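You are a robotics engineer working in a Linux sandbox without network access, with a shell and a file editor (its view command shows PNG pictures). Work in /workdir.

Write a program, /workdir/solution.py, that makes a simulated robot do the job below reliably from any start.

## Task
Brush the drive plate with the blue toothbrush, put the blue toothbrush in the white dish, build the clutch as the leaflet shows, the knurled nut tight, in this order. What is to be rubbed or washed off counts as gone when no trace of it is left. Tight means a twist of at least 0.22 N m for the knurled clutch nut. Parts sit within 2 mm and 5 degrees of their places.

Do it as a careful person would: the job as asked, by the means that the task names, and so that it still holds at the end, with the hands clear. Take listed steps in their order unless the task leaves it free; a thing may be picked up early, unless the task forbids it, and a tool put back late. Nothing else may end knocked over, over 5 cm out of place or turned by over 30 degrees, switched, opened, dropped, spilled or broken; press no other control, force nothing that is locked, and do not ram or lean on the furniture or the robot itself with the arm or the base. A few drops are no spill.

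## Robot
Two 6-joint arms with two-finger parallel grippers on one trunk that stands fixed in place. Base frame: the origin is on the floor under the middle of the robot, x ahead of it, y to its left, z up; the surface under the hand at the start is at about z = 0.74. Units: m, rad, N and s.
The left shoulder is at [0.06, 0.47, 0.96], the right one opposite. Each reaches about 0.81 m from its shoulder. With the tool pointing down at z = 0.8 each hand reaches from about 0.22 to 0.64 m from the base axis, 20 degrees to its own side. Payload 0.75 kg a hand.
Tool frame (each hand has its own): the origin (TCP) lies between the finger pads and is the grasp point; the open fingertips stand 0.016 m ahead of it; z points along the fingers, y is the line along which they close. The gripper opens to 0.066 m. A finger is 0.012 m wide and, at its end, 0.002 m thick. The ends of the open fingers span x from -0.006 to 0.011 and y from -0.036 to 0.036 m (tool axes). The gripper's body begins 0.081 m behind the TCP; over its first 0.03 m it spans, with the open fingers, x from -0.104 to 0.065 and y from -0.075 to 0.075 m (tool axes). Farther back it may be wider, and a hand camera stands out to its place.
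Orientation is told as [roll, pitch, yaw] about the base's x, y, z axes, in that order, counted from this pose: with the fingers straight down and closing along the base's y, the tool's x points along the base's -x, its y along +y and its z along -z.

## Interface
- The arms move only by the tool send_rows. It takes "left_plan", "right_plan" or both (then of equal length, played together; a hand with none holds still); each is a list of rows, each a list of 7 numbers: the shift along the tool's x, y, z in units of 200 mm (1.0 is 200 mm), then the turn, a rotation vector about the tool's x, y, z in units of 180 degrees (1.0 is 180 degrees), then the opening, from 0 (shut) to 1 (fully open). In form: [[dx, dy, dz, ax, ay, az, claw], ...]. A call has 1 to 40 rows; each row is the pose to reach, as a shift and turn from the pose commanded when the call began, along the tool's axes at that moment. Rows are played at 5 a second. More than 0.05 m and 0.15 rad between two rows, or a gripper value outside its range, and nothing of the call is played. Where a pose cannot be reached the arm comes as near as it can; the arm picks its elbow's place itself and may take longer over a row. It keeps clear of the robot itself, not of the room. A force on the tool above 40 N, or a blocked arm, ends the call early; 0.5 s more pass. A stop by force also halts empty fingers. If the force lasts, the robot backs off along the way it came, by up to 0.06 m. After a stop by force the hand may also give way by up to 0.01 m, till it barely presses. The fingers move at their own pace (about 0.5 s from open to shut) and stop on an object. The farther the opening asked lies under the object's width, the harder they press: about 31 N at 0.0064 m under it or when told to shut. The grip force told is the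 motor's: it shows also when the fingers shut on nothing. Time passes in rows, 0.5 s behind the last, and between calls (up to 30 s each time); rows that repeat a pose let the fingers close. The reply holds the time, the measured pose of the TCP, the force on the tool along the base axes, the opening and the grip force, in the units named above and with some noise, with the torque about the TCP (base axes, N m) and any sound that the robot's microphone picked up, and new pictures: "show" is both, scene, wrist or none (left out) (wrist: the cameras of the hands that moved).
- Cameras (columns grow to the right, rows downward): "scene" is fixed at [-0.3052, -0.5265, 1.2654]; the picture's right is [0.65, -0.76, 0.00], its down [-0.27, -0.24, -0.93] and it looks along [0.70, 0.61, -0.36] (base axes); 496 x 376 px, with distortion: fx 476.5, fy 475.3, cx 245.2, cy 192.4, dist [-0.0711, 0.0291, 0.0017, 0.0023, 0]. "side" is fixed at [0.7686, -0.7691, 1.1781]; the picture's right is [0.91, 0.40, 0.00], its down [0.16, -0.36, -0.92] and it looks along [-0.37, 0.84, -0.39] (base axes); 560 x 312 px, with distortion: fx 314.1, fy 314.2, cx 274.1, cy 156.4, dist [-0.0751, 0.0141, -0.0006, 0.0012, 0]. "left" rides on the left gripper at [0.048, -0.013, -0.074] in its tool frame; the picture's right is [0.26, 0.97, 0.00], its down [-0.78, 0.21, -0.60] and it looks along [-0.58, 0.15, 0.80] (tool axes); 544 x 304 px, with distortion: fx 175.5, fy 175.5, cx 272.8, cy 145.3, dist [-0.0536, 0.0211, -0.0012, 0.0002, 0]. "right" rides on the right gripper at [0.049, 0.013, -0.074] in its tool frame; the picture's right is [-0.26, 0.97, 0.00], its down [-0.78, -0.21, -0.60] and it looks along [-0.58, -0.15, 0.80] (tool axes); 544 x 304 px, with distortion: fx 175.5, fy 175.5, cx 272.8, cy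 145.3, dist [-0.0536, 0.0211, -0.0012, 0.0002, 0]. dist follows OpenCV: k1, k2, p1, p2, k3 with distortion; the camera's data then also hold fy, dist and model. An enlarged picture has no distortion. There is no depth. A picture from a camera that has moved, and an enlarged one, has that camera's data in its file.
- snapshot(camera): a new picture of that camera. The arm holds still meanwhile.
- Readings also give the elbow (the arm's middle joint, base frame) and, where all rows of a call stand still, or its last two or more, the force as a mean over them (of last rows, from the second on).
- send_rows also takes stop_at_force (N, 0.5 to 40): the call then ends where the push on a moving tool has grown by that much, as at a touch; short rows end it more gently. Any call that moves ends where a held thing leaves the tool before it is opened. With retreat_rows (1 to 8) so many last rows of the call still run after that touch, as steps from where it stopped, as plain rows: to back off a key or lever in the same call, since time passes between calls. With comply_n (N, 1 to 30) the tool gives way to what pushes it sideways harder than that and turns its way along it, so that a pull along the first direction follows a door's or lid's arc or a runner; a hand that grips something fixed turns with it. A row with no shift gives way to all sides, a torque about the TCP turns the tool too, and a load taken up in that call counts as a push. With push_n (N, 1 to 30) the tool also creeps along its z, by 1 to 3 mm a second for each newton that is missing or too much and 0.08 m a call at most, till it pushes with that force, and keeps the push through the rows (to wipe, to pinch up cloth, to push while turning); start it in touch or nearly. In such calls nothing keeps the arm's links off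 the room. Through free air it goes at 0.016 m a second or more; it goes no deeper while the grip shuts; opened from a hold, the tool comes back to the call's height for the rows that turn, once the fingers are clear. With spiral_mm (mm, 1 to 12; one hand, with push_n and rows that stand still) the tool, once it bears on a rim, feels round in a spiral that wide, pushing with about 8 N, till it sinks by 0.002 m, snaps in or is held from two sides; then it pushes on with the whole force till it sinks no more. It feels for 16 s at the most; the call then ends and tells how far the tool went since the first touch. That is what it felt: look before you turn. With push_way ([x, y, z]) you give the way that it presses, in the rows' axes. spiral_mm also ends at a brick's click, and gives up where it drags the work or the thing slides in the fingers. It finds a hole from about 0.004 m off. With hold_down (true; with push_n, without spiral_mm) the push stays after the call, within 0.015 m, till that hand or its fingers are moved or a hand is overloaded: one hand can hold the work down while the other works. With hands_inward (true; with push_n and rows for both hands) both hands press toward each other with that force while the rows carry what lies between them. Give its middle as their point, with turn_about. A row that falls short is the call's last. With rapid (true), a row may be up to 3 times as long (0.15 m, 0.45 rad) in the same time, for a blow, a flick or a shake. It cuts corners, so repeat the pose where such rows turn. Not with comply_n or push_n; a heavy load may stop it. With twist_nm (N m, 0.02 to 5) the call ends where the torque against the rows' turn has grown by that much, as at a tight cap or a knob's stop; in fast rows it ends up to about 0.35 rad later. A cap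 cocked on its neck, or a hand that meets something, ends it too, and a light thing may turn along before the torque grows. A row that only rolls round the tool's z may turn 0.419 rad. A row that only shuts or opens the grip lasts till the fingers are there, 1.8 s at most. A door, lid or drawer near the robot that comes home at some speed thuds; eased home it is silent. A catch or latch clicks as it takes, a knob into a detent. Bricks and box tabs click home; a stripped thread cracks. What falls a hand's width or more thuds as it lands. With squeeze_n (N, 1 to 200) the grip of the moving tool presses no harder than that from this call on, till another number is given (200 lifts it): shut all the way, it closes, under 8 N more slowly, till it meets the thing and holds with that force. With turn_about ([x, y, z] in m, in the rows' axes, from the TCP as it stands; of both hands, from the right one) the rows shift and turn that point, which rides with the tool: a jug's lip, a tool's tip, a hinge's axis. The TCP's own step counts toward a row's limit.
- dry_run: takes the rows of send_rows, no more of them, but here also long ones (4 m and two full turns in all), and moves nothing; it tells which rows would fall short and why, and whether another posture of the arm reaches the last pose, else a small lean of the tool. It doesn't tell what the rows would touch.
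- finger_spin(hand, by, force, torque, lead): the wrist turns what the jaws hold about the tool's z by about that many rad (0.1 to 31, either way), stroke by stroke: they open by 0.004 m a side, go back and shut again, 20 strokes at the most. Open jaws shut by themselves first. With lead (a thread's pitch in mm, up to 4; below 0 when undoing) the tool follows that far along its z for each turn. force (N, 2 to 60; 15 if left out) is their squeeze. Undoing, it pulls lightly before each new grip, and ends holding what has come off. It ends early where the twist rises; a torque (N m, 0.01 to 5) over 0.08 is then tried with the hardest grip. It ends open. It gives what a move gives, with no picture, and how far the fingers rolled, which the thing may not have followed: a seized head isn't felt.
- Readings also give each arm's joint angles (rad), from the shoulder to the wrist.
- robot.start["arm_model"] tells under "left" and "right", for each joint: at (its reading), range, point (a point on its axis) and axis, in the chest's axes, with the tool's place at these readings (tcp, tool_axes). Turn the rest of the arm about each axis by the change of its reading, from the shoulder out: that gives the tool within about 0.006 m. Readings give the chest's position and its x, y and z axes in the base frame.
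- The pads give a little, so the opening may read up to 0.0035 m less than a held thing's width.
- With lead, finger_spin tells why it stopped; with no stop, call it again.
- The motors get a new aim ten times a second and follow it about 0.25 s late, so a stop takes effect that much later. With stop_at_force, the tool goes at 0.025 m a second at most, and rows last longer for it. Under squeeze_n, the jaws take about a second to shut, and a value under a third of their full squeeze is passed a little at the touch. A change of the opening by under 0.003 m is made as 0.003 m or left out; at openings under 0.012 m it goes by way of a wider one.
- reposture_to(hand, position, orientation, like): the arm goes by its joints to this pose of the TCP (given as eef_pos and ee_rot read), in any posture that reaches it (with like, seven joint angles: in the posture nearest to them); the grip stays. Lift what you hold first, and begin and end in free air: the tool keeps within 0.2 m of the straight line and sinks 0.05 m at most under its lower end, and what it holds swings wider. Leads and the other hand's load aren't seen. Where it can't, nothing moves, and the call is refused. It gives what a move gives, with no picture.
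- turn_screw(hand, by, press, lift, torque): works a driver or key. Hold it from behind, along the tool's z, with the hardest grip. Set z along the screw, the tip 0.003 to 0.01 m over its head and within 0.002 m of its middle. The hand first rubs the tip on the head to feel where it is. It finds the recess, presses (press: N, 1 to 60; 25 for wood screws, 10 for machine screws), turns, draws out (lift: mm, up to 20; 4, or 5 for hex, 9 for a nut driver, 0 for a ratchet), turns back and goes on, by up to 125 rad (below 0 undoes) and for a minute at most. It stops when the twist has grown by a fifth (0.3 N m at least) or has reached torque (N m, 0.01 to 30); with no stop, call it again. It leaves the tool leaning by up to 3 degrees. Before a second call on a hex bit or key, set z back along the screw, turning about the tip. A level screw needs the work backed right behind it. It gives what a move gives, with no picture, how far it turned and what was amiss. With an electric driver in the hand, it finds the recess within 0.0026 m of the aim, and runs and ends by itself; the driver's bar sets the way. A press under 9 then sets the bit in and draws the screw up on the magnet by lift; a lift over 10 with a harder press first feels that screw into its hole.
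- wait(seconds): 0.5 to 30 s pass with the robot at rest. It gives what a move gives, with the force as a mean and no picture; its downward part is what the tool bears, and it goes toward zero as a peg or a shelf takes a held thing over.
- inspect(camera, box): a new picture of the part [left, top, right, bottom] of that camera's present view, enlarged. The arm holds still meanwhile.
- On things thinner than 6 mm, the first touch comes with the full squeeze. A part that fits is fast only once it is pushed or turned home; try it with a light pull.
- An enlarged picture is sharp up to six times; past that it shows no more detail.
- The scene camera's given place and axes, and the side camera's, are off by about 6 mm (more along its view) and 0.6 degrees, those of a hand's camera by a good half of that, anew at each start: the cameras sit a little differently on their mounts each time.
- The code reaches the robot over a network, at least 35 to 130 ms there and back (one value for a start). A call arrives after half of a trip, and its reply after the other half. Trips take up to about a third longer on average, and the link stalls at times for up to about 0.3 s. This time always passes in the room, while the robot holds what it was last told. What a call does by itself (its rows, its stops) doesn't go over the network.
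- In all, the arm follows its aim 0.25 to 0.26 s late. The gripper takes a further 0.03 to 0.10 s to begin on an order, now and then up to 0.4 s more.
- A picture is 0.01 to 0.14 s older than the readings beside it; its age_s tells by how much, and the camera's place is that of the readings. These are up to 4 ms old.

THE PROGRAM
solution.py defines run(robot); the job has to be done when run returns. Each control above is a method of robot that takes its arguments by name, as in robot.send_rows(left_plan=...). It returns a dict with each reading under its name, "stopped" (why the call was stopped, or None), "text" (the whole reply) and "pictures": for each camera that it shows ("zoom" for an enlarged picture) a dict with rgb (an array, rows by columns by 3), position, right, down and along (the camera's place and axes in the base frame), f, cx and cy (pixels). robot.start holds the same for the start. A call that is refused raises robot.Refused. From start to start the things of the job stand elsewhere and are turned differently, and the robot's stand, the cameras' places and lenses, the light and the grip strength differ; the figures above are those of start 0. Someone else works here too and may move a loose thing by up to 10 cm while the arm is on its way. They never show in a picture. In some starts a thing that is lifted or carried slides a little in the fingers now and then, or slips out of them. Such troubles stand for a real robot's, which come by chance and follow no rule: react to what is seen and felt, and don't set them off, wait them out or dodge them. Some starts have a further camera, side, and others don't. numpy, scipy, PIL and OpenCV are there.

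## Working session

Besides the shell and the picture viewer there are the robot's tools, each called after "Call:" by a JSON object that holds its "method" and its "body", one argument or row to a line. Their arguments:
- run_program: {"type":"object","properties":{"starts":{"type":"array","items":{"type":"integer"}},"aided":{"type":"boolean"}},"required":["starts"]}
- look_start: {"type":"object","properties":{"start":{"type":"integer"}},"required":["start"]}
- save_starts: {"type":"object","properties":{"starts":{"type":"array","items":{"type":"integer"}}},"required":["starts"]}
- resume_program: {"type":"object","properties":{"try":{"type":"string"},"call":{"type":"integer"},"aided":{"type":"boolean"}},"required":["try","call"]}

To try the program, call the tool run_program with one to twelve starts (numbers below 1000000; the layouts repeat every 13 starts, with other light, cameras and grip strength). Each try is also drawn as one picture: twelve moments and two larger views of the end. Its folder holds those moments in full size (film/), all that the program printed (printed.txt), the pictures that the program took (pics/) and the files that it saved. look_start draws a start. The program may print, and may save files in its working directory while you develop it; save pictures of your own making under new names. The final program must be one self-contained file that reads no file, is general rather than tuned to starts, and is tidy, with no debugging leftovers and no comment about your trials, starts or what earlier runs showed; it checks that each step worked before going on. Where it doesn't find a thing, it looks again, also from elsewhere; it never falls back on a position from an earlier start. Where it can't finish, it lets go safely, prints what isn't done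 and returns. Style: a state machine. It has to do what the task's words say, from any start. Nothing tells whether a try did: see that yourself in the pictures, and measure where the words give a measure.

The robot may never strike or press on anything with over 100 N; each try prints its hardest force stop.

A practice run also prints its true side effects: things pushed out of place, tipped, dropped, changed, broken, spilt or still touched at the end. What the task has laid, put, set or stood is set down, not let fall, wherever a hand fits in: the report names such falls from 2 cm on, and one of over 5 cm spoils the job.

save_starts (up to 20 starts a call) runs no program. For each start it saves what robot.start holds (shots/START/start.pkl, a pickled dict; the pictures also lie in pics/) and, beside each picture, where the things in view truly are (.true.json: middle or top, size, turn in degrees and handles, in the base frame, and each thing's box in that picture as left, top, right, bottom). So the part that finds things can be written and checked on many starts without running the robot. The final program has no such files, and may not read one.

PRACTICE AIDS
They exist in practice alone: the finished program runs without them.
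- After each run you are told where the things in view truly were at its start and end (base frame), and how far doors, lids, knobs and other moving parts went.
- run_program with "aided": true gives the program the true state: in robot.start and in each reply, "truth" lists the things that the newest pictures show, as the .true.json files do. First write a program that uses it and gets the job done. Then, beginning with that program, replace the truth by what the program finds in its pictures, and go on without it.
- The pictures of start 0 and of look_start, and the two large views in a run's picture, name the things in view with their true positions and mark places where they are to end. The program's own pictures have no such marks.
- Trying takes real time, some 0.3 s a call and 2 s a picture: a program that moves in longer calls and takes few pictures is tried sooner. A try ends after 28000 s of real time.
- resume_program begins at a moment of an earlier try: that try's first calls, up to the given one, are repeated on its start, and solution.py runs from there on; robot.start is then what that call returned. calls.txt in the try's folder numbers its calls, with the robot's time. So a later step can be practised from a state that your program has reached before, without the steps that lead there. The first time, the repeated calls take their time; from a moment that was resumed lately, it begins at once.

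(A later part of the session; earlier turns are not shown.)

```bash
cd /workdir && ls && wc -l src/* exp/*
```

```text
a1.py
a2.py
a3.py
a4.py
a5.py
b1.py
b2.py
base0.py
bundle.py
data.py
devshapes.py
exp
fit1.pkl
fit2.pkl
fit3.pkl
fit4.pkl
fit5.pkl
lay.py
lib.py
mk.py
mock.py
mont.py
o1.py
o2.py
o3.py
o4.py
old
ortho.py
out.txt
p1.py
p2.py
p3.py
pics
pl1.py
pred.pkl
q1.py
runs
shots
solution.py
src
start0
t1.py
t2.py
t3.py
t4.py
v
    83 src/a_geom.py
    50 src/b_kin.py
    99 src/c_shape.py
   175 src/d_parts.py
   173 src/e_view.py
    63 src/f_hand.py
   205 src/g_arm.py
   100 src/h_map.py
    74 src/i_world.py
   100 src/j_plan.py
   246 src/k_hand.py
   177 src/m_job.py
    15 exp/dev.py
    40 exp/dev2.py
    34 exp/e1.py
    62 exp/e2.py
    36 exp/e3.py
    93 exp/e4.py
    22 exp/e5.py
   184 exp/e6.py
   122 exp/e7.py
    95 exp/rig.py
  2248 total
```

```bash
cd /workdir && cat src/a_geom.py src/b_kin.py src/c_shape.py src/d_parts.py
```

```text
import cv2
import numpy as np
from scipy.spatial.transform import Rotation

MM = 1e-3
DEG = np.pi / 180
UP = np.array([0.0, 0.0, 1.0])
FINGERS_DOWN = np.diag([-1.0, 1.0, -1.0])


# ----------------------------------------------------------------------------- poses

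def rot(vector):
    return cv2.Rodrigues(np.asarray(vector, float))[0]


def rotvec(matrix):
    return Rotation.from_matrix(matrix[:3, :3]).as_rotvec()


def pose(place=(0, 0, 0), axes=None):
    T = np.eye(4)
    T[:3, 3] = place
    if axes is not None:
        T[:3, :3] = axes
    return T


def flat(x, y, z, yaw=0.0):
    return pose((x, y, z), rot(UP * yaw))


def inv(T):
    return pose(-T[:3, :3].T @ T[:3, 3], T[:3, :3].T)


def move(T, points):
    return np.asarray(points) @ T[:3, :3].T + T[:3, 3]


def shifted(T, shift):
    return pose(T[:3, 3] + shift, T[:3, :3])


def nudge(step):
    """The pose that shifts by step[:3] and turns by step[3:]."""
    return pose(step[:3], rot(step[3:]))


def step_of(T):
    return np.r_[T[:3, 3], rotvec(T)]


def carry(T):
    """The matrix that takes a small step from the frame T to the frame that T is given in."""
    R = T[:3, :3]
    return np.block([[R, np.cross(T[:3, 3], R.T).T], [np.zeros((3, 3)), R]])


def yaw_of(T):
    return np.arctan2(T[1, 0], T[0, 0])


def tilt_of(T):
    return np.arccos(np.clip(abs(T[2, 2]), 0, 1))


def wrap(angle, period=2 * np.pi):
    return (angle + period / 2) % period - period / 2


def unit(v):
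    return v / np.maximum(np.linalg.norm(v, axis=-1, keepdims=True), 1e-12)


def polar(radius, angle, z=0.0):
    radius, angle, z = np.broadcast_arrays(radius, angle, z)
    return np.stack([radius * np.cos(angle), radius * np.sin(angle), z], -1)


def length(v):
    return float(np.linalg.norm(v))


# ----------------------------------------------------------------------------- kinematics

class Chain:
    """The joints of one arm, from the model that the robot gives of itself."""

    JOINTS = [0, 1, 3, 4, 5, 6]

    def __init__(self, model, chest):
        at = np.array(model["at"])[self.JOINTS]
        self.limits = np.array(model["range"])[self.JOINTS]
        self.axes = unit(np.array(model["axis"])[self.JOINTS])
        self.points = np.array(model["point"])[self.JOINTS] + chest
        self.tool = pose(np.array(model["tcp"]) + chest,
                         Rotation.from_matrix(np.array(model["tool_axes"]).T).as_matrix())
        self.tool, self.points, self.axes = self.forward(-at)
        self.shoulder = self.points[1]
        self.upper = self.points[2] - self.shoulder
        self.fore = length(self.points[4] - self.points[2])
        self.hand = length(self.tool[:3, 3] - self.points[4])

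    def forward(self, q):
        """The tool's pose, and a point on and the axis of each joint."""
        T, points, axes = np.eye(4), [], []
        for angle, point, axis in zip(q, self.points, self.axes):
            points.append(move(T, point))
            axes.append(T[:3, :3] @ axis)
            R = rot(axis * angle)
            T = T @ pose(point - R @ point, R)
        return T @ self.tool, np.array(points), np.array(axes)

    def stretch(self, T):
        """The wrist's distance from the shoulder."""
        return length(T[:3, 3] - self.hand * T[:3, 2] - self.shoulder)

    def inverse(self, T):
        """The joint angles for a pose, with the elbow up and the wrist bent down."""
        w = T[:3, 3] - self.hand * T[:3, 2] - self.shoulder
        a, b, d = length(self.upper), self.fore, length(w)
        bend = np.arccos(np.clip((d * d - a * a - b * b) / (2 * a * b), -1, 1))
        lean = np.arctan2(self.upper[0], self.upper[2])
        aim = np.arctan2(np.hypot(w[0], w[1]), w[2])
        swing = np.arctan2(w[1], w[0])
        pitch = aim - np.arctan2(b * np.sin(bend), a + b * np.cos(bend)) - lean
        forearm = rot(UP * swing) @ rot([0, pitch + bend + lean, 0])
        M = forearm.T @ T[:3, :3] @ self.tool[:3, :3].T
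        q = np.array([swing, pitch, bend + lean, np.arctan2(M[1, 2], M[0, 2]),
                      np.arccos(np.clip(M[2, 2], -1, 1)), np.arctan2(M[2, 1], -M[2, 0])])
        return q * np.sign(self.axes[np.arange(6), [2, 1, 1, 2, 1, 2]])


# ----------------------------------------------------------------------------- shapes

class Shape:
    """The edges and the solid bulk of a part. It is built in mm and used in m."""

    def __init__(self, period=0.0):
        self.period = period            # turn after which it looks the same; 0 if round
        self.rows = np.zeros((0, 11))   # point, tangent, side it is seen from, weight, plain side
        self.walls = []                 # radius, bottom, top: outlines that follow the eye
        self.solids = []                # bore, radius, bottom, top
        self.blocks = []                # lowest and highest corner

    def add(self, points, tangents, side=(0, 0, 0), weight=1.0, plain=0):
        points = np.asarray(points, float) * MM
        columns = [np.broadcast_to(c, points.shape) for c in (points, tangents, side)]
        columns.append(np.tile([weight, plain], (len(points), 1)))
        self.rows = np.r_[self.rows, np.hstack(columns)]

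    def ring(self, radius, z, count, side=0, centre=(0, 0, 0), gaps=None, weight=1.0, plain=0):
        """A circle. side: +1 if seen only from outside, -1 if only from across its middle.
        gaps: (number, first angle, width) of the stretches left out.
        plain: +1 if the picture is plain just outside of it, -1 if just inside."""
        angle = (np.arange(count) + 0.5) * 2 * np.pi / count
        if gaps:
            angle = angle[np.abs(wrap(angle - gaps[1], 2 * np.pi / gaps[0])) * radius > gaps[2] / 2]
        self.add(polar(radius, angle, z) + centre, polar(1, angle + np.pi / 2),
                 side * polar(1, angle), weight, plain)

    def line(self, start, end, count, side=(0, 0, 0), turns=(0.0,), weight=1.0, plain=0):
        start, end = np.array(start, float), np.array(end, float)
        points = start + np.outer((np.arange(count) + 0.5) / count, end - start)
        for turn in turns:
            R = rot(UP * turn)
            self.add(points @ R.T, R @ unit(end - start), R @ np.array(side, float), weight, plain)

    def body(self, bore, radius, bottom, top, wall=0):
        self.solids.append(np.array([bore, radius, bottom, top]) * MM)
        if wall:
            self.walls.append((radius * MM, bottom * MM, top * MM, wall))

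    def block(self, low, high):
        self.blocks.append(np.array([low, high]) * MM)

    def distance(self, points):
        """How far each point is from the bulk; below 0 inside."""
        radius, z = np.hypot(points[:, 0], points[:, 1]), points[:, 2]
        beyond = [np.c_[radius - outer, bore - radius if bore else -z, np.maximum(z - top, bottom - z)]
                  for bore, outer, bottom, top in self.solids]
        beyond = np.array(beyond + [np.maximum(low - points, points - high) for low, high in self.blocks])
        return np.min(np.linalg.norm(beyond.clip(0), axis=2) + beyond.max(2).clip(None, 0), 0)

    def hull(self):
        """Points on the rims and edges of the bulk."""
        rims = [polar(radius, spokes(16), z) for _, radius, *levels in self.solids for z in levels]
        for low, high in self.blocks:
            ticks = [np.linspace(a, b, 2 + int((b - a) / 0.015)) for a, b in zip(low, high)]
            rims.append(np.stack(np.meshgrid(*ticks), -1).reshape(-1, 3))
        return np.vstack(rims)

    def edges(self, eye):
        """The edges' points, tangents, weights (0 where hidden from the eye) and plain sides."""
        rows = [self.rows]
        for radius, bottom, top, count in self.walls:
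            across = np.arccos(min(1.0, radius / max(length(eye[:2]), 1e-6)))
            steep = across < 0.3
            for sign in (-1, 1):
                z = bottom + (top - bottom) * (np.arange(count) + 0.5) / count
                wall = np.zeros((count, 11))
                wall[:, :3] = polar(radius, np.arctan2(eye[1], eye[0]) + sign * across, z)
                wall[:, 5], wall[:, 9] = 1.0, 0.0 if steep else 1.0
                rows.append(wall)
        rows = np.vstack(rows)
        points = rows[:, :3]
        shown = (np.sum((eye - points) * rows[:, 6:9], 1) >= 0) & ~self.hides(points, eye)
        return points, rows[:, 3:6], rows[:, 9] * shown, rows[:, 10]

    def hides(self, points, eye, grown=-0.25 * MM):
        """Whether the bulk stands between each point and the eye."""
        ray = eye - points
        ray[:, 2] = np.where(np.abs(ray[:, 2]) < 1e-9, 1e-9, ray[:, 2])
        nearest = -np.sum(points[:, :2] * ray[:, :2], 1) / (np.sum(ray[:, :2] ** 2, 1) + 1e-12)
        hidden = np.zeros(len(points), bool)

        def radius_at(t):
            return np.linalg.norm(points[:, :2] + t[:, None] * ray[:, :2], axis=1)

        for bore, radius, bottom, top in self.solids:
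            a = (bottom - grown - points[:, 2]) / ray[:, 2]
            b = (top + grown - points[:, 2]) / ray[:, 2]
            enter, leave = np.maximum(np.minimum(a, b), 0), np.minimum(np.maximum(a, b), 1)
            hidden |= ((enter < leave) & (radius_at(np.clip(nearest, enter, leave)) < radius + grown)
                       & (np.maximum(radius_at(enter), radius_at(leave)) > bore - grown))
        return hidden


def spokes(count, first=0.0):
    return first + np.arange(count) * 2 * np.pi / count


# ----------------------------------------------------------------------------- the parts

TABLE = 0.74
REST = 14 * MM                  # height of the wooden rests under the discs
KEY = -np.pi / 2                # where the jig's key points


HOLES = polar(38.04, spokes(7, -4.0 * DEG)) * MM        # the spring holes, from the keyway on


def jig_shape():
    s, sides, notches = Shape(2 * np.pi), spokes(4), spokes(6, KEY)
    s.line((69.15, -65, 10.2), (69.15, 65, 10.2), 24, (-1, 0, 0), sides)
    s.line((69.15, -65, 0), (69.15, 65, 0), 24, (1, 0, 0), sides)
    for side in sides:
        s.ring(5.25, 14.9, 12, -1, polar(83.35, side + np.pi / 4))
    s.ring(51.3, 45.8, 120, -1)
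    s.ring(51.3, 40.2, 120, 1)
    s.ring(29.55, 54.65, 90, -1, gaps=(6, KEY, 9.2))
    s.ring(29.55, 45.8, 90, 1, gaps=(6, KEY, 9.2))
    s.line((25.4, -3, 54.65), (25.4, 3, 54.65), 3, (-1, 0, 0), notches)
    for sign in (1, -1):
        s.line((25.9, 4.1 * sign, 53.65), (28.9, 4.1 * sign, 53.65), 2, (0, sign, 0), notches)
        s.line((29.25, 4.1 * sign, 46.8), (29.25, 4.1 * sign, 52.6), 3, (1, 0, 0), notches)
        s.line((1.6 * sign, -10, 55.6), (1.6 * sign, -10, 66), 4)
    s.ring(7.85, 54.65, 20, 1)
    s.ring(4.95, 102.5, 20)
    s.block((-70, -70, 0), (70, 70, 15))
    s.body(0, 23.2, 10, 40.2)
    s.body(0, 51.3, 40.2, 45.8)
    s.body(0, 29.1, 45.8, 54.65)
    s.body(0, 7.85, 54.65, 88.5, 10)
    s.body(0, 5.85, 88.5, 102.5, 4)
    return s


def friction_shape():
    s, tabs = Shape(np.pi / 4), spokes(8)
    s.ring(49.45, 3.45, 128)
    s.ring(30.8, 3.45, 96)
    s.line((54.45, -5, 2.6), (54.45, 5, 2.6), 4, (-1, 0, 0), tabs)
    for sign in (1, -1):
        s.line((50.5, 5.95 * sign, 2.6), (54, 5.95 * sign, 2.6), 2, (0, -sign, 0), tabs)
    s.body(30.8, 49.45, 0, 3.45)
    return s


def steel_shape():
    s, teeth = Shape(np.pi / 3), spokes(6)
    s.ring(50, 2.05, 128)
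    s.ring(50, 0.5, 128, 1)
    s.ring(30.35, 2.05, 96, gaps=(6, 0, 8.2))
    s.ring(30.35, 0.5, 96, -1, gaps=(6, 0, 8.2))
    s.line((26.65, -2.6, 2.05), (26.65, 2.6, 2.05), 3, turns=teeth)
    for sign in (1, -1):
        s.line((27.1, 3.1 * sign, 2.05), (29.6, 3.1 * sign, 2.05), 2, (0, -sign, 0), teeth)
    s.body(30.35, 50, 0.5, 2.05)
    return s


def plate_shape():
    s, tabs = Shape(2 * np.pi), spokes(8, 16.3 * DEG)
    s.ring(56.85, 6.15, 128, gaps=(8, tabs[0], 17), plain=1)
    s.line((61.2, -5.9, 6.95), (61.2, 5.9, 6.95), 4, (-1, 0, 0), tabs)
    s.line((55.2, -5.9, 6.95), (55.2, 5.9, 6.95), 4, turns=tabs, plain=1)
    for sign in (1, -1):
        s.line((56.2, 6.9 * sign, 6.95), (60.7, 6.9 * sign, 6.95), 3, (0, -sign, 0), tabs)
    for hole in HOLES:
        s.ring(6.2, 6.15, 20, 0, hole / MM, plain=-1)
    s.ring(2.45, 6.15, 12, 0, polar(49.8, 176.3 * DEG), plain=-1)
    s.ring(9.8, 34.25, 30, gaps=(1, 0, 7), plain=-1)
    s.body(9.8, 13.5, 6.15, 34.25)
    s.body(9.8, 56.85, 3, 6.15)
    s.body(9.8, 19, 6.15, 8)
    return s


def cover_shape():
    s = Shape()
    s.ring(46.55, 3.0, 128, -1)
    s.ring(46.55, 0.85, 128, 1)
    s.ring(20.6, 12.8, 64)
    s.ring(20.6, 3.0, 64, 1)
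    s.ring(14.2, 12.8, 48)
    s.body(14.2, 46.55, 0.85, 3.0)
    s.body(14.2, 20.6, 3.0, 12.8, 3)
    return s


def nut_shape():
    s = Shape()
    s.ring(17.5, 14.5, 80, weight=0.5)
    s.ring(17.5, 0.5, 80, 1, weight=0.5)
    s.ring(6.2, 14.5, 40)
    s.body(6.2, 17.5, 0.5, 14.5, 6)
    return s


def spring_shape():
    s = Shape()
    s.ring(5.72, 22.1, 40, -1)
    s.ring(5.72, 0.5, 40, 1)
    s.ring(3.85, 22.1, 30)
    s.body(3.85, 5.76, 0.5, 22.1, 12)
    return s


def brush_shape():
    """The brush as it lies on its rest: the head toward +x, the bristles down."""
    s = Shape(2 * np.pi)
    side = [(-95, 0), (-93.5, 4), (-88, 6.8), (-60, 6.7), (-20, 5.7), (-3, 5.8), (28, 3.1), (39, 3.1),
            (51, 6.2), (84, 5.9), (92.5, 3.6), (95, 0)]
    for (a, u), (b, v) in zip(side, side[1:]):
        for sign in (1, -1):
            s.line((a, u * sign, 20 - 0.022 * a), (b, v * sign, 20 - 0.022 * b), 2 + int((b - a) / 3))
    s.block((-95, -7, 16), (45, 7, 26))
    s.block((45, -6, 4.5), (89, 6, 20))
    s.block((89, -4, 14), (95, 4, 19))
    return s


def brush_rest_shape():
    s = Shape(np.pi)
    for x in (-42.5, 42.5):
        for sign in (1, -1):
            s.line((x + 4.8 * sign, -20, 16), (x + 4.8 * sign, 20, 16), 10)
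            s.line((x - 4, 20 * sign, 16), (x + 4, 20 * sign, 16), 3)
    s.block((-48, -20, 0), (48, 20, 16))
    return s


def disc_rest_shape():
    s, both = Shape(np.pi), spokes(2)
    for y in (24, 32):
        s.line((-50, y, 14), (50, y, 14), 40, turns=both)
    s.line((50, 24, 14), (50, 32, 14), 4, turns=both)
    s.line((10, -22, 4), (10, 22, 4), 18, turns=both)
    s.block((-50, 24, 0), (50, 32, 14))
    s.block((-50, -32, 0), (50, -24, 14))
    s.block((-10, -24, 0), (10, 24, 4))
    return s


def dish_shape():
    s, both = Shape(np.pi), spokes(2)
    s.line((-108, 50, 19), (108, 50, 19), 60, turns=both)
    s.line((120, -38, 19), (120, 38, 19), 24, turns=both)
    s.block((-120, -50, 0), (120, 50, 4))
    for sign in (1, -1):
        s.block((-120, 47.5 * sign - 2.5, 0), (120, 47.5 * sign + 2.5, 20))
        s.block((117.5 * sign - 2.5, -50, 0), (117.5 * sign + 2.5, 50, 20))
    return s


class Kind:
    """A sort of thing: its shape, and the upright cylinder that holds it."""

    def __init__(self, name, shape):
        self.name, self.shape, self.points = name, shape, shape.hull()
        self.radius = np.linalg.norm(self.points[:, :2], axis=1).max()
        self.height = self.points[:, 2].max()


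JIG = Kind("jig", jig_shape())
FRICTION = Kind("friction disc", friction_shape())
STEEL = Kind("steel disc", steel_shape())
PLATE = Kind("drive plate", plate_shape())
COVER = Kind("spring cover", cover_shape())
NUT = Kind("knurled nut", nut_shape())
SPRING = Kind("spring", spring_shape())
BRUSH = Kind("toothbrush", brush_shape())
BRUSH_REST = Kind("brush rest", brush_rest_shape())
DISC_REST = Kind("disc rest", disc_rest_shape())
DISH = Kind("dish", dish_shape())
```

```bash
cd /workdir && cat src/e_view.py src/f_hand.py src/g_arm.py
```

```text
# ----------------------------------------------------------------------------- pictures

class View:
    """An enlarged (pinhole) picture. Poses of things are given in its camera's frame."""

    def __init__(self, picture):
        self.rgb = picture["rgb"]
        self.f, self.centre = picture["f"], np.array([picture["cx"], picture["cy"]])
        axes = np.column_stack([picture["right"], picture["down"], picture["along"]])
        self.told = pose(picture["position"], Rotation.from_matrix(axes).as_matrix())
        self.size = np.array(self.rgb.shape[1::-1])
        self.smooth = cv2.GaussianBlur(np.sqrt(self.rgb.astype(np.float32) + 4) * 8, (0, 0), 0.7)
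        self.free = np.ones(self.rgb.shape[:2], np.uint8)
        self._slopes = {}

    def pixels(self, points):
        return self.centre + self.f * points[..., :2] / np.maximum(points[..., 2:], 1e-4)

    def rays(self, pixels):
        pixels = np.asarray(pixels, float)
        return np.concatenate([(pixels - self.centre) / self.f, np.ones_like(pixels[..., :1])], -1)

    def open_at(self, pixels, border=3):
        inside = np.all((pixels > border) & (pixels < self.size - 1 - border), -1)
        index = np.clip(np.round(pixels), 0, self.size - 1).astype(int)
        return inside & (self.free[index[..., 1], index[..., 0]] > 0)

    def sample(self, pixels, image=None):
        pixels = pixels.astype(np.float32)
        return cv2.remap(self.smooth if image is None else image, pixels[..., 0], pixels[..., 1],
                         cv2.INTER_LINEAR, borderMode=cv2.BORDER_REPLICATE)

    def outline(self, shape, T, others=()):
        """The visible edge points of a shape: points, pixels, normals, weights, plain sides."""
        points, tangents, weight, plain = shape.edges(inv(T)[:3, 3])
        points, tangents = move(T, points), tangents @ T[:3, :3].T
        pixels = self.pixels(points)
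        along = self.pixels(points + 1e-4 * tangents) - pixels
        seen = np.linalg.norm(along, axis=1) * points[:, 2] / (self.f * 1e-4)
        weight = weight * self.open_at(pixels) * np.minimum(1, 1.5 * seen) * (points[:, 2] > 0.02)
        for other, place in others:
            back = inv(place)
            weight = weight * ~other.hides(move(back, points), back[:3, 3], 0.4 * MM)
        return points, pixels, unit(along)[:, ::-1] * [-1, 1], weight, plain

    def edges_across(self, pixels, normals, plain, reach):
        """Offsets along the normals at which the picture has an edge, and their strengths."""
        offsets = np.arange(-reach - 6.5, reach + 6.6, 0.5)
        tangents = normals[:, ::-1] * [1, -1]
        line = pixels[:, None] + offsets[:, None] * normals[:, None]
        profile = sum(self.sample(line + side * tangents[:, None]) for side in (-2, -1, 0, 1, 2)) / 5
        slope = np.linalg.norm(profile[:, 3:] - profile[:, :-3], axis=2) / 1.5
        before, here, after = slope[:, 10:-12], slope[:, 11:-11], slope[:, 12:-10]
        peak = (here > before) & (here >= after)
        fine = 0.25 * (before - after) / np.minimum(before - 2 * here + after, -1e-6)
        mean = cv2.blur(slope, (7, 1))
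        beside = np.where(plain[:, None] > 0, mean[:, 19:-3], mean[:, 3:-19]) * np.abs(plain[:, None])
        return (offsets[12:-13] + 0.25 + np.clip(fine, -0.3, 0.3),
                peak * here ** 2 / (here ** 2 + EDGE_SLOPE ** 2 + (5 * beside) ** 2))

    def slopes(self, blur):
        """For each of eight directions, how strongly an edge runs across it near each pixel."""
        if blur not in self._slopes:
            image = cv2.GaussianBlur(self.smooth, (0, 0), 0.7)
            gx, gy = (cv2.Sobel(image, cv2.CV_32F, *d) / 8 for d in ((1, 0), (0, 1)))
            total = np.sum(gx * gx + gy * gy, 2)
            maps = []
            for angle in np.arange(8) * np.pi / 8:
                across = np.sum((gx * np.cos(angle) + gy * np.sin(angle)) ** 2, 2)
                strength = (2 * across - total).clip(0) / (total + EDGE_SLOPE ** 2)
                strength = np.where(self.free > 0, strength, 0.15).astype(np.float32)
                maps.append(cv2.GaussianBlur(strength, (0, 0), blur)
                            - 0.6 * cv2.GaussianBlur(strength, (0, 0), 4 * blur + 4))
            self._slopes[blur] = np.array(maps)
        return self._slopes[blur]

    def match(self, shape, T, reach, others=(), blur=1.0):
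        """The best score of the shape's outline within reach pixels, and the pose there."""
        _, pixels, normals, weight, _ = self.outline(shape, T, others)
        use = weight > 0
        if use.sum() < 6:
            return -1.0, T
        reach = int(reach)
        maps = np.pad(self.slopes(blur), ((0, 0), (reach, reach), (reach, reach)))
        bins = np.round(np.arctan2(normals[:, 1], normals[:, 0]) * 8 / np.pi).astype(int) % 8
        score = np.zeros((2 * reach + 1, 2 * reach + 1), np.float32)
        for (u, v), k, w in zip(np.round(pixels[use]).astype(int), bins[use], weight[use]):
            score += w * maps[k, v:v + 2 * reach + 1, u:u + 2 * reach + 1]
        v, u = np.unravel_index(np.argmax(score), score.shape)
        middle = np.average(pixels[use], 0, weight[use])
        old, new = unit(self.rays(middle)), unit(self.rays(middle + [u - reach, v - reach]))
        return float(score[v, u] / weight.sum()), pose(axes=rot(np.cross(old, new))) @ T


EDGE_SLOPE = 3.0


class Fit:
    """A fitted pose, with the share of the outline found and the information it carries."""

    def __init__(self, T, share, count, information):
        self.T, self.share, self.count, self.information = T, share, count, information


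def refine(shape, T, sights, spread, reach=6.0, anchor=None):
    """Fit the pose T of a shape to its edges in one or more pictures.

    sights: (view, pose of T's frame in that camera, [(hiding shape, pose in T's frame)]).
    spread: how far the pose may lie from the anchor, along and about the shape's own axes.
    """
    anchor = T if anchor is None else anchor
    prior = np.diag(1 / np.square(spread)) if np.ndim(spread) == 1 else np.linalg.inv(spread)
    widths = [w for w in (reach / 2, reach / 3) if w > 1.6] + [1.6, 1.0, 0.7]
    share = count = 0.0
    information = np.zeros((6, 6))
    for width in widths:
        found = []
        for view, frame, others in sights:
            placed = frame @ T
            points, pixels, normals, weight, plain = view.outline(
                shape, placed, [(s, frame @ P) for s, P in others])
            use = weight > 0
            if not use.any():
                continue
            points, normals = points[use], normals[use]
            push = np.c_[normals, -np.sum(normals * points[:, :2], 1) / points[:, 2]]
            push = (push * view.f / points[:, 2:]) @ placed[:3, :3]
            jacobian = np.c_[push, np.cross(move(inv(placed), points), push)]
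            found.append((jacobian, weight[use],
                          *view.edges_across(pixels[use], normals, plain[use], np.ceil(2.5 * width))))
        if not found:
            return Fit(T, 0.0, 0.0, information)
        jacobian, weight, offsets, strength = (np.concatenate(part) for part in zip(*found))
        step, away = np.zeros(6), step_of(inv(anchor) @ T)
        for _ in range(6):
            miss = offsets - (jacobian @ step)[:, None]
            belief = strength * np.exp(-0.5 * (miss / width) ** 2)
            total = belief.sum(1)
            trust = weight * total / (total + 0.15) / (2 * width) ** 2
            target = np.sum(belief * offsets, 1) / (total + 1e-9)
            information = jacobian.T @ (jacobian * trust[:, None])
            step = np.linalg.solve(information + prior, jacobian.T @ (trust * target) - prior @ away)
        T = T @ nudge(step)
        near = np.max(strength * (np.abs(miss) < 1.0), 1) > 0.3
        count = float(weight @ near)
        share = count / weight.sum()
    return Fit(T, share, count, information)



def locate(view, shape, T, spread, others=()):
    """Seek a shape round the pose T, as far as the covariance `spread` allows, and fit it."""
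    doubt = np.sqrt(np.diag(spread))
    reach = min(110, 3 + 3 * doubt[:2].max() * view.f / T[2, 3])
    span = min(3 * doubt[5], shape.period / 2)
    scales = (0.94, 0.97, 1, 1.03, 1.06) if doubt[2] > 3 * MM else (1,)

    def turns(step):
        return np.linspace(-span, span, 1 + 2 * int(np.ceil(span / step - 0.5))) if span > step / 2 else [0.0]

    def best(poses, reach):
        return max((view.match(shape, P, reach, others, 1.2) for P in poses), key=lambda found: found[0])

    score, found = best((pose(T[:3, 3] * scale, T[:3, :3]) @ flat(0, 0, 0, turn)
                         for scale in scales for turn in turns(max(span / 4, 4 * DEG))), reach)
    if span > 10 * DEG:
        middle = found @ flat(0, 0, 0, -yaw_of(inv(T) @ found))
        score, found = best((middle @ flat(0, 0, 0, turn) for turn in turns(2.5 * DEG)), 5)
    anchor = T @ flat(0, 0, 0, yaw_of(inv(T) @ found) if span > 10 * DEG else 0)
    fit = refine(shape, found, [(view, np.eye(4), others)], spread, 6, anchor)
    fit.score = score
    return fit

# ----------------------------------------------------------------------------- the hand

OPENING = 66 * MM
TIP = np.array([3.2, 0.0, 16.0]) * MM       # middle of the fingertips' ends, in the tool frame


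def finger_corners(width, side):
    """Corners of a finger's front part: four at the tip, then four farther back."""
    corners = np.array([[-1.8, -0.1, 16], [8.2, -0.1, 16], [8.2, 1.57, 16], [-1.8, 1.57, 16],
                        [-14.8, 3.5, -21.5], [15.7, 3.5, -21.5], [15.7, 18.7, -21.5],
                        [-14.8, 18.7, -21.5]]) * MM
    return (corners + [0, width / 2, 0]) * [1, side, 1]


def finger_points(width):
    """Points all over both fingers, those of the tips first."""
    corners = np.array([finger_corners(width, side) for side in (1, -1)]).reshape(2, 2, 4, 3)
    corners = np.concatenate([corners, (corners + np.roll(corners, 1, 2)) / 2], 2)
    tip, back = corners[:, 0].reshape(-1, 3), corners[:, 1].reshape(-1, 3)
    return np.vstack([tip + t * (back - tip) for t in (0, 0.15, 0.3, 0.45, 0.6, 0.75, 0.9, 1.05, 1.2, 1.4, 1.7)])


def body_points():
    """Points on the front of the gripper's body and of its camera."""
    front = [(x, y, -81) for x in np.linspace(-104, 65, 10) for y in np.linspace(-75, 75, 9)]
    back = [(x, y, -111) for x in (-104, 65) for y in np.linspace(-75, 75, 9)]
    camera = [(x, y, z) for x, z in ((35, -78), (62, -60)) for y in np.linspace(-35, 35, 5)]
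    return np.array(front + back + camera) * MM


BODY = body_points()


def leaning(heading, tilt):
    """The tool's axes when the fingers point down and, by the tilt, toward the heading."""
    return rot(UP * heading) @ rot([0, -tilt, 0]) @ FINGERS_DOWN


def finger_shape(width, mount):
    """The outline of both fingers as their camera sees it."""
    shape = Shape(2 * np.pi)
    for side in (1, -1):
        corners = finger_corners(width, side)
        seen = move(inv(mount), corners)
        hull = cv2.convexHull((seen[:, :2] / seen[:, 2:]).astype(np.float32), returnPoints=False)
        for a, b in zip(hull.ravel(), np.roll(hull.ravel(), -1)):
            if min(a, b) < 4:
                shape.line(corners[a] / MM, corners[b] / MM, 8 if max(a, b) < 4 else 24, plain=0)
    return shape


def mask_fingers(view, width, mount, margin=1.0 * MM):
    """Strike the fingers out of a picture from their camera."""
    for side in (1, -1):
        corners = finger_corners(width, side)
        back = corners[4:] + 0.9 * (corners[4:] - corners[:4]) + [0, side * 8 * MM, 0]
        seen = move(inv(mount), np.r_[corners, back])
        hull = cv2.convexHull(np.round(view.pixels(seen).clip(-2e4, 2e4)).astype(np.int32))
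        cv2.fillConvexPoly(view.free, hull, 0)
    size = 2 * int(margin * view.f / 0.1 + 1.5) + 1
    view.free = cv2.erode(view.free, cv2.getStructuringElement(cv2.MORPH_ELLIPSE, (size, size)))


# ----------------------------------------------------------------------------- the arms

class Arm:
    """One arm: its readings, the errors found in them, and its moves.

    Poses are true ones. `errors` holds the joints' offsets (6), the base's shift and
    tilt (5) and the camera's place on its mount (6).
    """

    ERROR_SPREAD = np.r_[np.array([1.2, 1, 1, 4, 1.5, 4]) * DEG, np.array([3, 3, 4]) * MM,
                         np.full(2, 0.3 * DEG), np.full(3, 3 * MM), np.full(3, 0.4 * DEG)]
    PLAY = np.array([0.09, 0.72, 0.36, 0.08, 0.15, 0.1]) * DEG    # lag of each joint by friction
    SAG = np.array([0, -0.5, 0.05, 0, -0.18, 0]) * DEG            # and by the arm's weight
    RUN_UP = np.array([0.2, 0.3, 0.4, 0.5, 0.5, 0.5]) * DEG
    STRETCH = 0.594

    def __init__(self, robot, name):
        self.robot, self.name = robot, name
        start = robot.start
        self.chain = Chain(start["arm_model"][name], np.array(start["chest position"]).round(2))
        self.lens = start["pictures"][name]
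        self.read(start)
        self.told_mount = inv(self.told) @ View(self.lens).told
        self.errors = np.zeros(len(self.ERROR_SPREAD))
        self.claw = min(1.0, self.width / OPENING + 0.01)
        self.lag = np.c_[self.SAG, self.PLAY]           # per joint: steady part, part by direction
        self.lag_doubt = np.array([np.diag([0.5 * DEG, 0.25 * p]) ** 2 for p in self.PLAY])
        self.side = np.zeros(6)                         # which way each joint last went
        self.aim, self.goal = self.told, self.q

    def read(self, reply):
        axes = Rotation.from_euler("xyz", reply[self.name + "_ee_rot"]).as_matrix() @ FINGERS_DOWN
        self.told = pose(reply[self.name + "_eef_pos"], axes)
        self.q = self.chain.inverse(self.told)
        self.width = reply[self.name + "_width"]
        self.force = np.array(reply[self.name + "_wrist_force"])
        self.torque = np.array(reply[self.name + "_torque"])
        self.reply = reply

    # -- the calibrated model

    @property
    def base(self):
        foot = self.chain.shoulder
        return pose(foot) @ nudge(np.r_[self.errors[6:11], 0]) @ pose(-foot)

    @property
    def mount(self):
        return self.told_mount @ nudge(self.errors[11:])

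    def tool_at(self, q):
        return self.base @ self.chain.forward(q + self.errors[:6])[0]

    @property
    def tool(self):
        return self.tool_at(self.q)

    def joints_for(self, T):
        return self.chain.inverse(inv(self.base) @ T) - self.errors[:6]

    def camera_at(self, q):
        """The camera's pose, and its twist about the origin per joint angle and per error."""
        T, points, axes = self.chain.forward(q + self.errors[:6])
        camera = self.base @ T @ self.mount
        by_joint = np.c_[np.cross(points, axes), axes].T
        by_base = carry(pose(self.chain.shoulder))[:, :5]
        return camera, by_joint, np.c_[by_joint, by_base, carry(camera)]

    def strain(self, T):
        """How awkward a pose is for the arm; infinite if it is out of reach."""
        told = inv(self.base) @ T
        stretch = self.chain.stretch(told)
        if not 0.17 < stretch < self.STRETCH:
            return np.inf
        q = self.chain.inverse(told) - self.errors[:6]
        low, high = self.chain.limits.T
        if np.any((q < low + 0.1) | (q > high - 0.1)) or q[4] < 0.3 or abs(q[3]) > 1.7:
            return np.inf
        return (max(0, (stretch - 0.56) / 0.034) ** 2 + max(0, (0.8 - q[4]) / 0.4) ** 2
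                + 0.5 * q[3] ** 2 + 0.1 * q[5] ** 2)

    # -- moves

    def send(self, route, learn=None, **options):
        """Play joint angles as rows, each led by the lag that its joints will have."""
        aims, last, pace = [], self.aim, 3 if options.get("rapid") else 1
        for q in route:
            self.side = np.clip(self.side + (q - self.goal) / (0.06 * DEG), -1, 1)
            self.goal = q
            aim = self.chain.forward(q + self.lag[:, 0] + self.lag[:, 1] * self.side)[0]
            step = step_of(inv(last) @ aim)
            count = 1 + int(max(length(step[:3]) / 0.048, length(step[3:]) / 0.145) / pace)
            aims += [last @ nudge(step * (k + 1) / count) for k in range(count)]
            last = aim
        rows = []
        for aim in aims:
            step = step_of(inv(self.aim) @ aim)
            rows.append([*(step[:3] / 0.2).tolist(), *(step[3:] / np.pi).tolist(), self.claw])
            if len(rows) == 40 or length(step[3:]) > 2.5 or aim is aims[-1]:
                self.read(self.robot.send_rows(**{self.name + "_plan": rows}, **options))
                self.aim, rows = aim, []
                if self.reply["stopped"] or "commanded pose is now" in self.reply["text"]:
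                    self.resume()
                    return False
        if learn is not None:
            self.learn(learn)
        return True

    def resume(self):
        """Take up from the readings after the robot has moved the arm by itself."""
        self.side, self.goal, self.aim = np.zeros(6), self.q, self.told
        self.lag_doubt[:, 0, 0] += (0.3 * self.PLAY) ** 2

    def learn(self, travel):
        """Correct the joints' lags by how far they came to rest from their goal."""
        for j, miss in enumerate(self.goal - self.q):
            doubt, h = self.lag_doubt[j], np.array([1.0, self.side[j]])
            doubt[0, 0] += (0.1 * DEG) ** 2 * (0.5 + 10 * travel)
            gain = doubt @ h / (h @ doubt @ h + (0.13 * DEG) ** 2)
            self.lag[j] += gain * np.clip(miss, -2 * DEG, 2 * DEG)
            doubt -= np.outer(gain, h @ doubt)
        self.lag[:, 1] = np.clip(self.lag[:, 1], 0.3 * self.PLAY, 2 * self.PLAY)

    def line(self, T, step, start=None):
        """Joint angles along a straight line of the tool."""
        start = self.tool_at(self.goal) if start is None else start
        shift, turn = T[:3, 3] - start[:3, 3], rotvec(T @ inv(start))
        count = int(np.ceil(max(length(shift) / step, length(turn) / 0.13, 1)))
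        return [self.joints_for(pose(start[:3, 3] + shift * t, rot(turn * t) @ start[:3, :3]))
                for t in np.arange(1, count + 1) / count]

    def sweep(self, q):
        """Joint angles along a straight line of the joints."""
        change = q - self.goal
        count = int(np.ceil(max(np.abs(change) @ [0.65, 0.65, 0.4, 0.2, 0.2, 0] / 0.035,
                                length(change) / 0.12, 1)))
        return list(self.goal + np.outer(np.arange(1, count + 1) / count, change))

    def slide(self, T, step, **options):
        route = self.line(T, step)
        return self.send(route + route[-1:], **options)

    def stroke(self, T, height, free=False):
        """Come down on a pose from above. The joints stick, so each takes a run-up and arrives
        from a known side. A stroke that touches nothing teaches how far they lag."""
        top = shifted(T, UP * height)
        down, first = self.line(T, 4 * MM, top), self.joints_for(top)
        start = first - np.where(down[-1] >= first, 1, -1) * self.RUN_UP
        route = self.line(top, 8 * MM)[:-1] + [start, start, first] + down + down[-1:]
        return self.send(route, learn=0.1 if free else None)

    def miss(self, T, point=TIP):
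        """By what a point of the hand is off from where it would be at this pose."""
        return move(self.tool, point) - move(T, point)

    def poise(self, T, point=TIP, within=0.7 * MM):
        """Repeat strokes in free air until they end close to the pose."""
        for _ in range(4):
            if not self.stroke(T, 9 * MM, free=True):
                return False
            if length(self.miss(T, point)) < within:
                break
        return True

    def ease(self):
        """Take the strain off the shoulder, which would else creep on or keep pressing."""
        self.side[1] = 0.0
        self.goal = np.r_[self.goal[0], self.q[1], self.goal[2:]]

    def raised(self, T, lift):
        """The pose that much higher, drawn in as far as the arm's reach demands."""
        inward = unit(np.r_[(self.chain.shoulder - T[:3, 3])[:2], 0])
        for pull in np.arange(0, 0.2, 0.003):
            high = shifted(T, UP * lift + inward * pull)
            if self.chain.stretch(inv(self.base) @ high) < self.STRETCH + 3 * MM:
                break
        return high

    def grip(self, width, rows=4, **options):
        self.claw = float(np.clip(width / OPENING, 0, 1))
        return self.send([self.goal] * rows, **options)

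    def bearing(self, point):
        """The direction from the shoulder to a point."""
        return np.arctan2(*(point - self.chain.shoulder)[1::-1])

    # -- pictures

    def look(self, points=None, margin=0.1, zoom=6.0):
        """A picture from the hand's camera, enlarged round points given in the camera's frame."""
        size = np.array(self.lens["rgb"].shape[1::-1], float)
        low, span = np.zeros(2), size
        if points is not None:
            xy = points[:, :2] / np.maximum(points[:, 2:], 0.02)
            square = np.minimum(np.sum(xy ** 2, 1, keepdims=True), 3)
            xy *= 1 + self.lens["dist"][0] * square + self.lens["dist"][1] * square ** 2
            pixels = np.clip(xy * self.lens["f"] + [self.lens["cx"], self.lens["cy"]], 0, size)
            span = size * np.clip(np.max(np.ptp(pixels, axis=0) / size) * (1 + margin), 1 / zoom, 1)
            low = np.clip((pixels.min(0) + pixels.max(0) - span) / 2, 0, size - span)
        box = [int(v) for v in np.round(np.r_[low, low + span])]
        view = View(self.robot.inspect(camera=self.name, box=box)["pictures"]["zoom"])
        view.q = self.chain.inverse(view.told @ inv(self.told_mount))
        return view
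```

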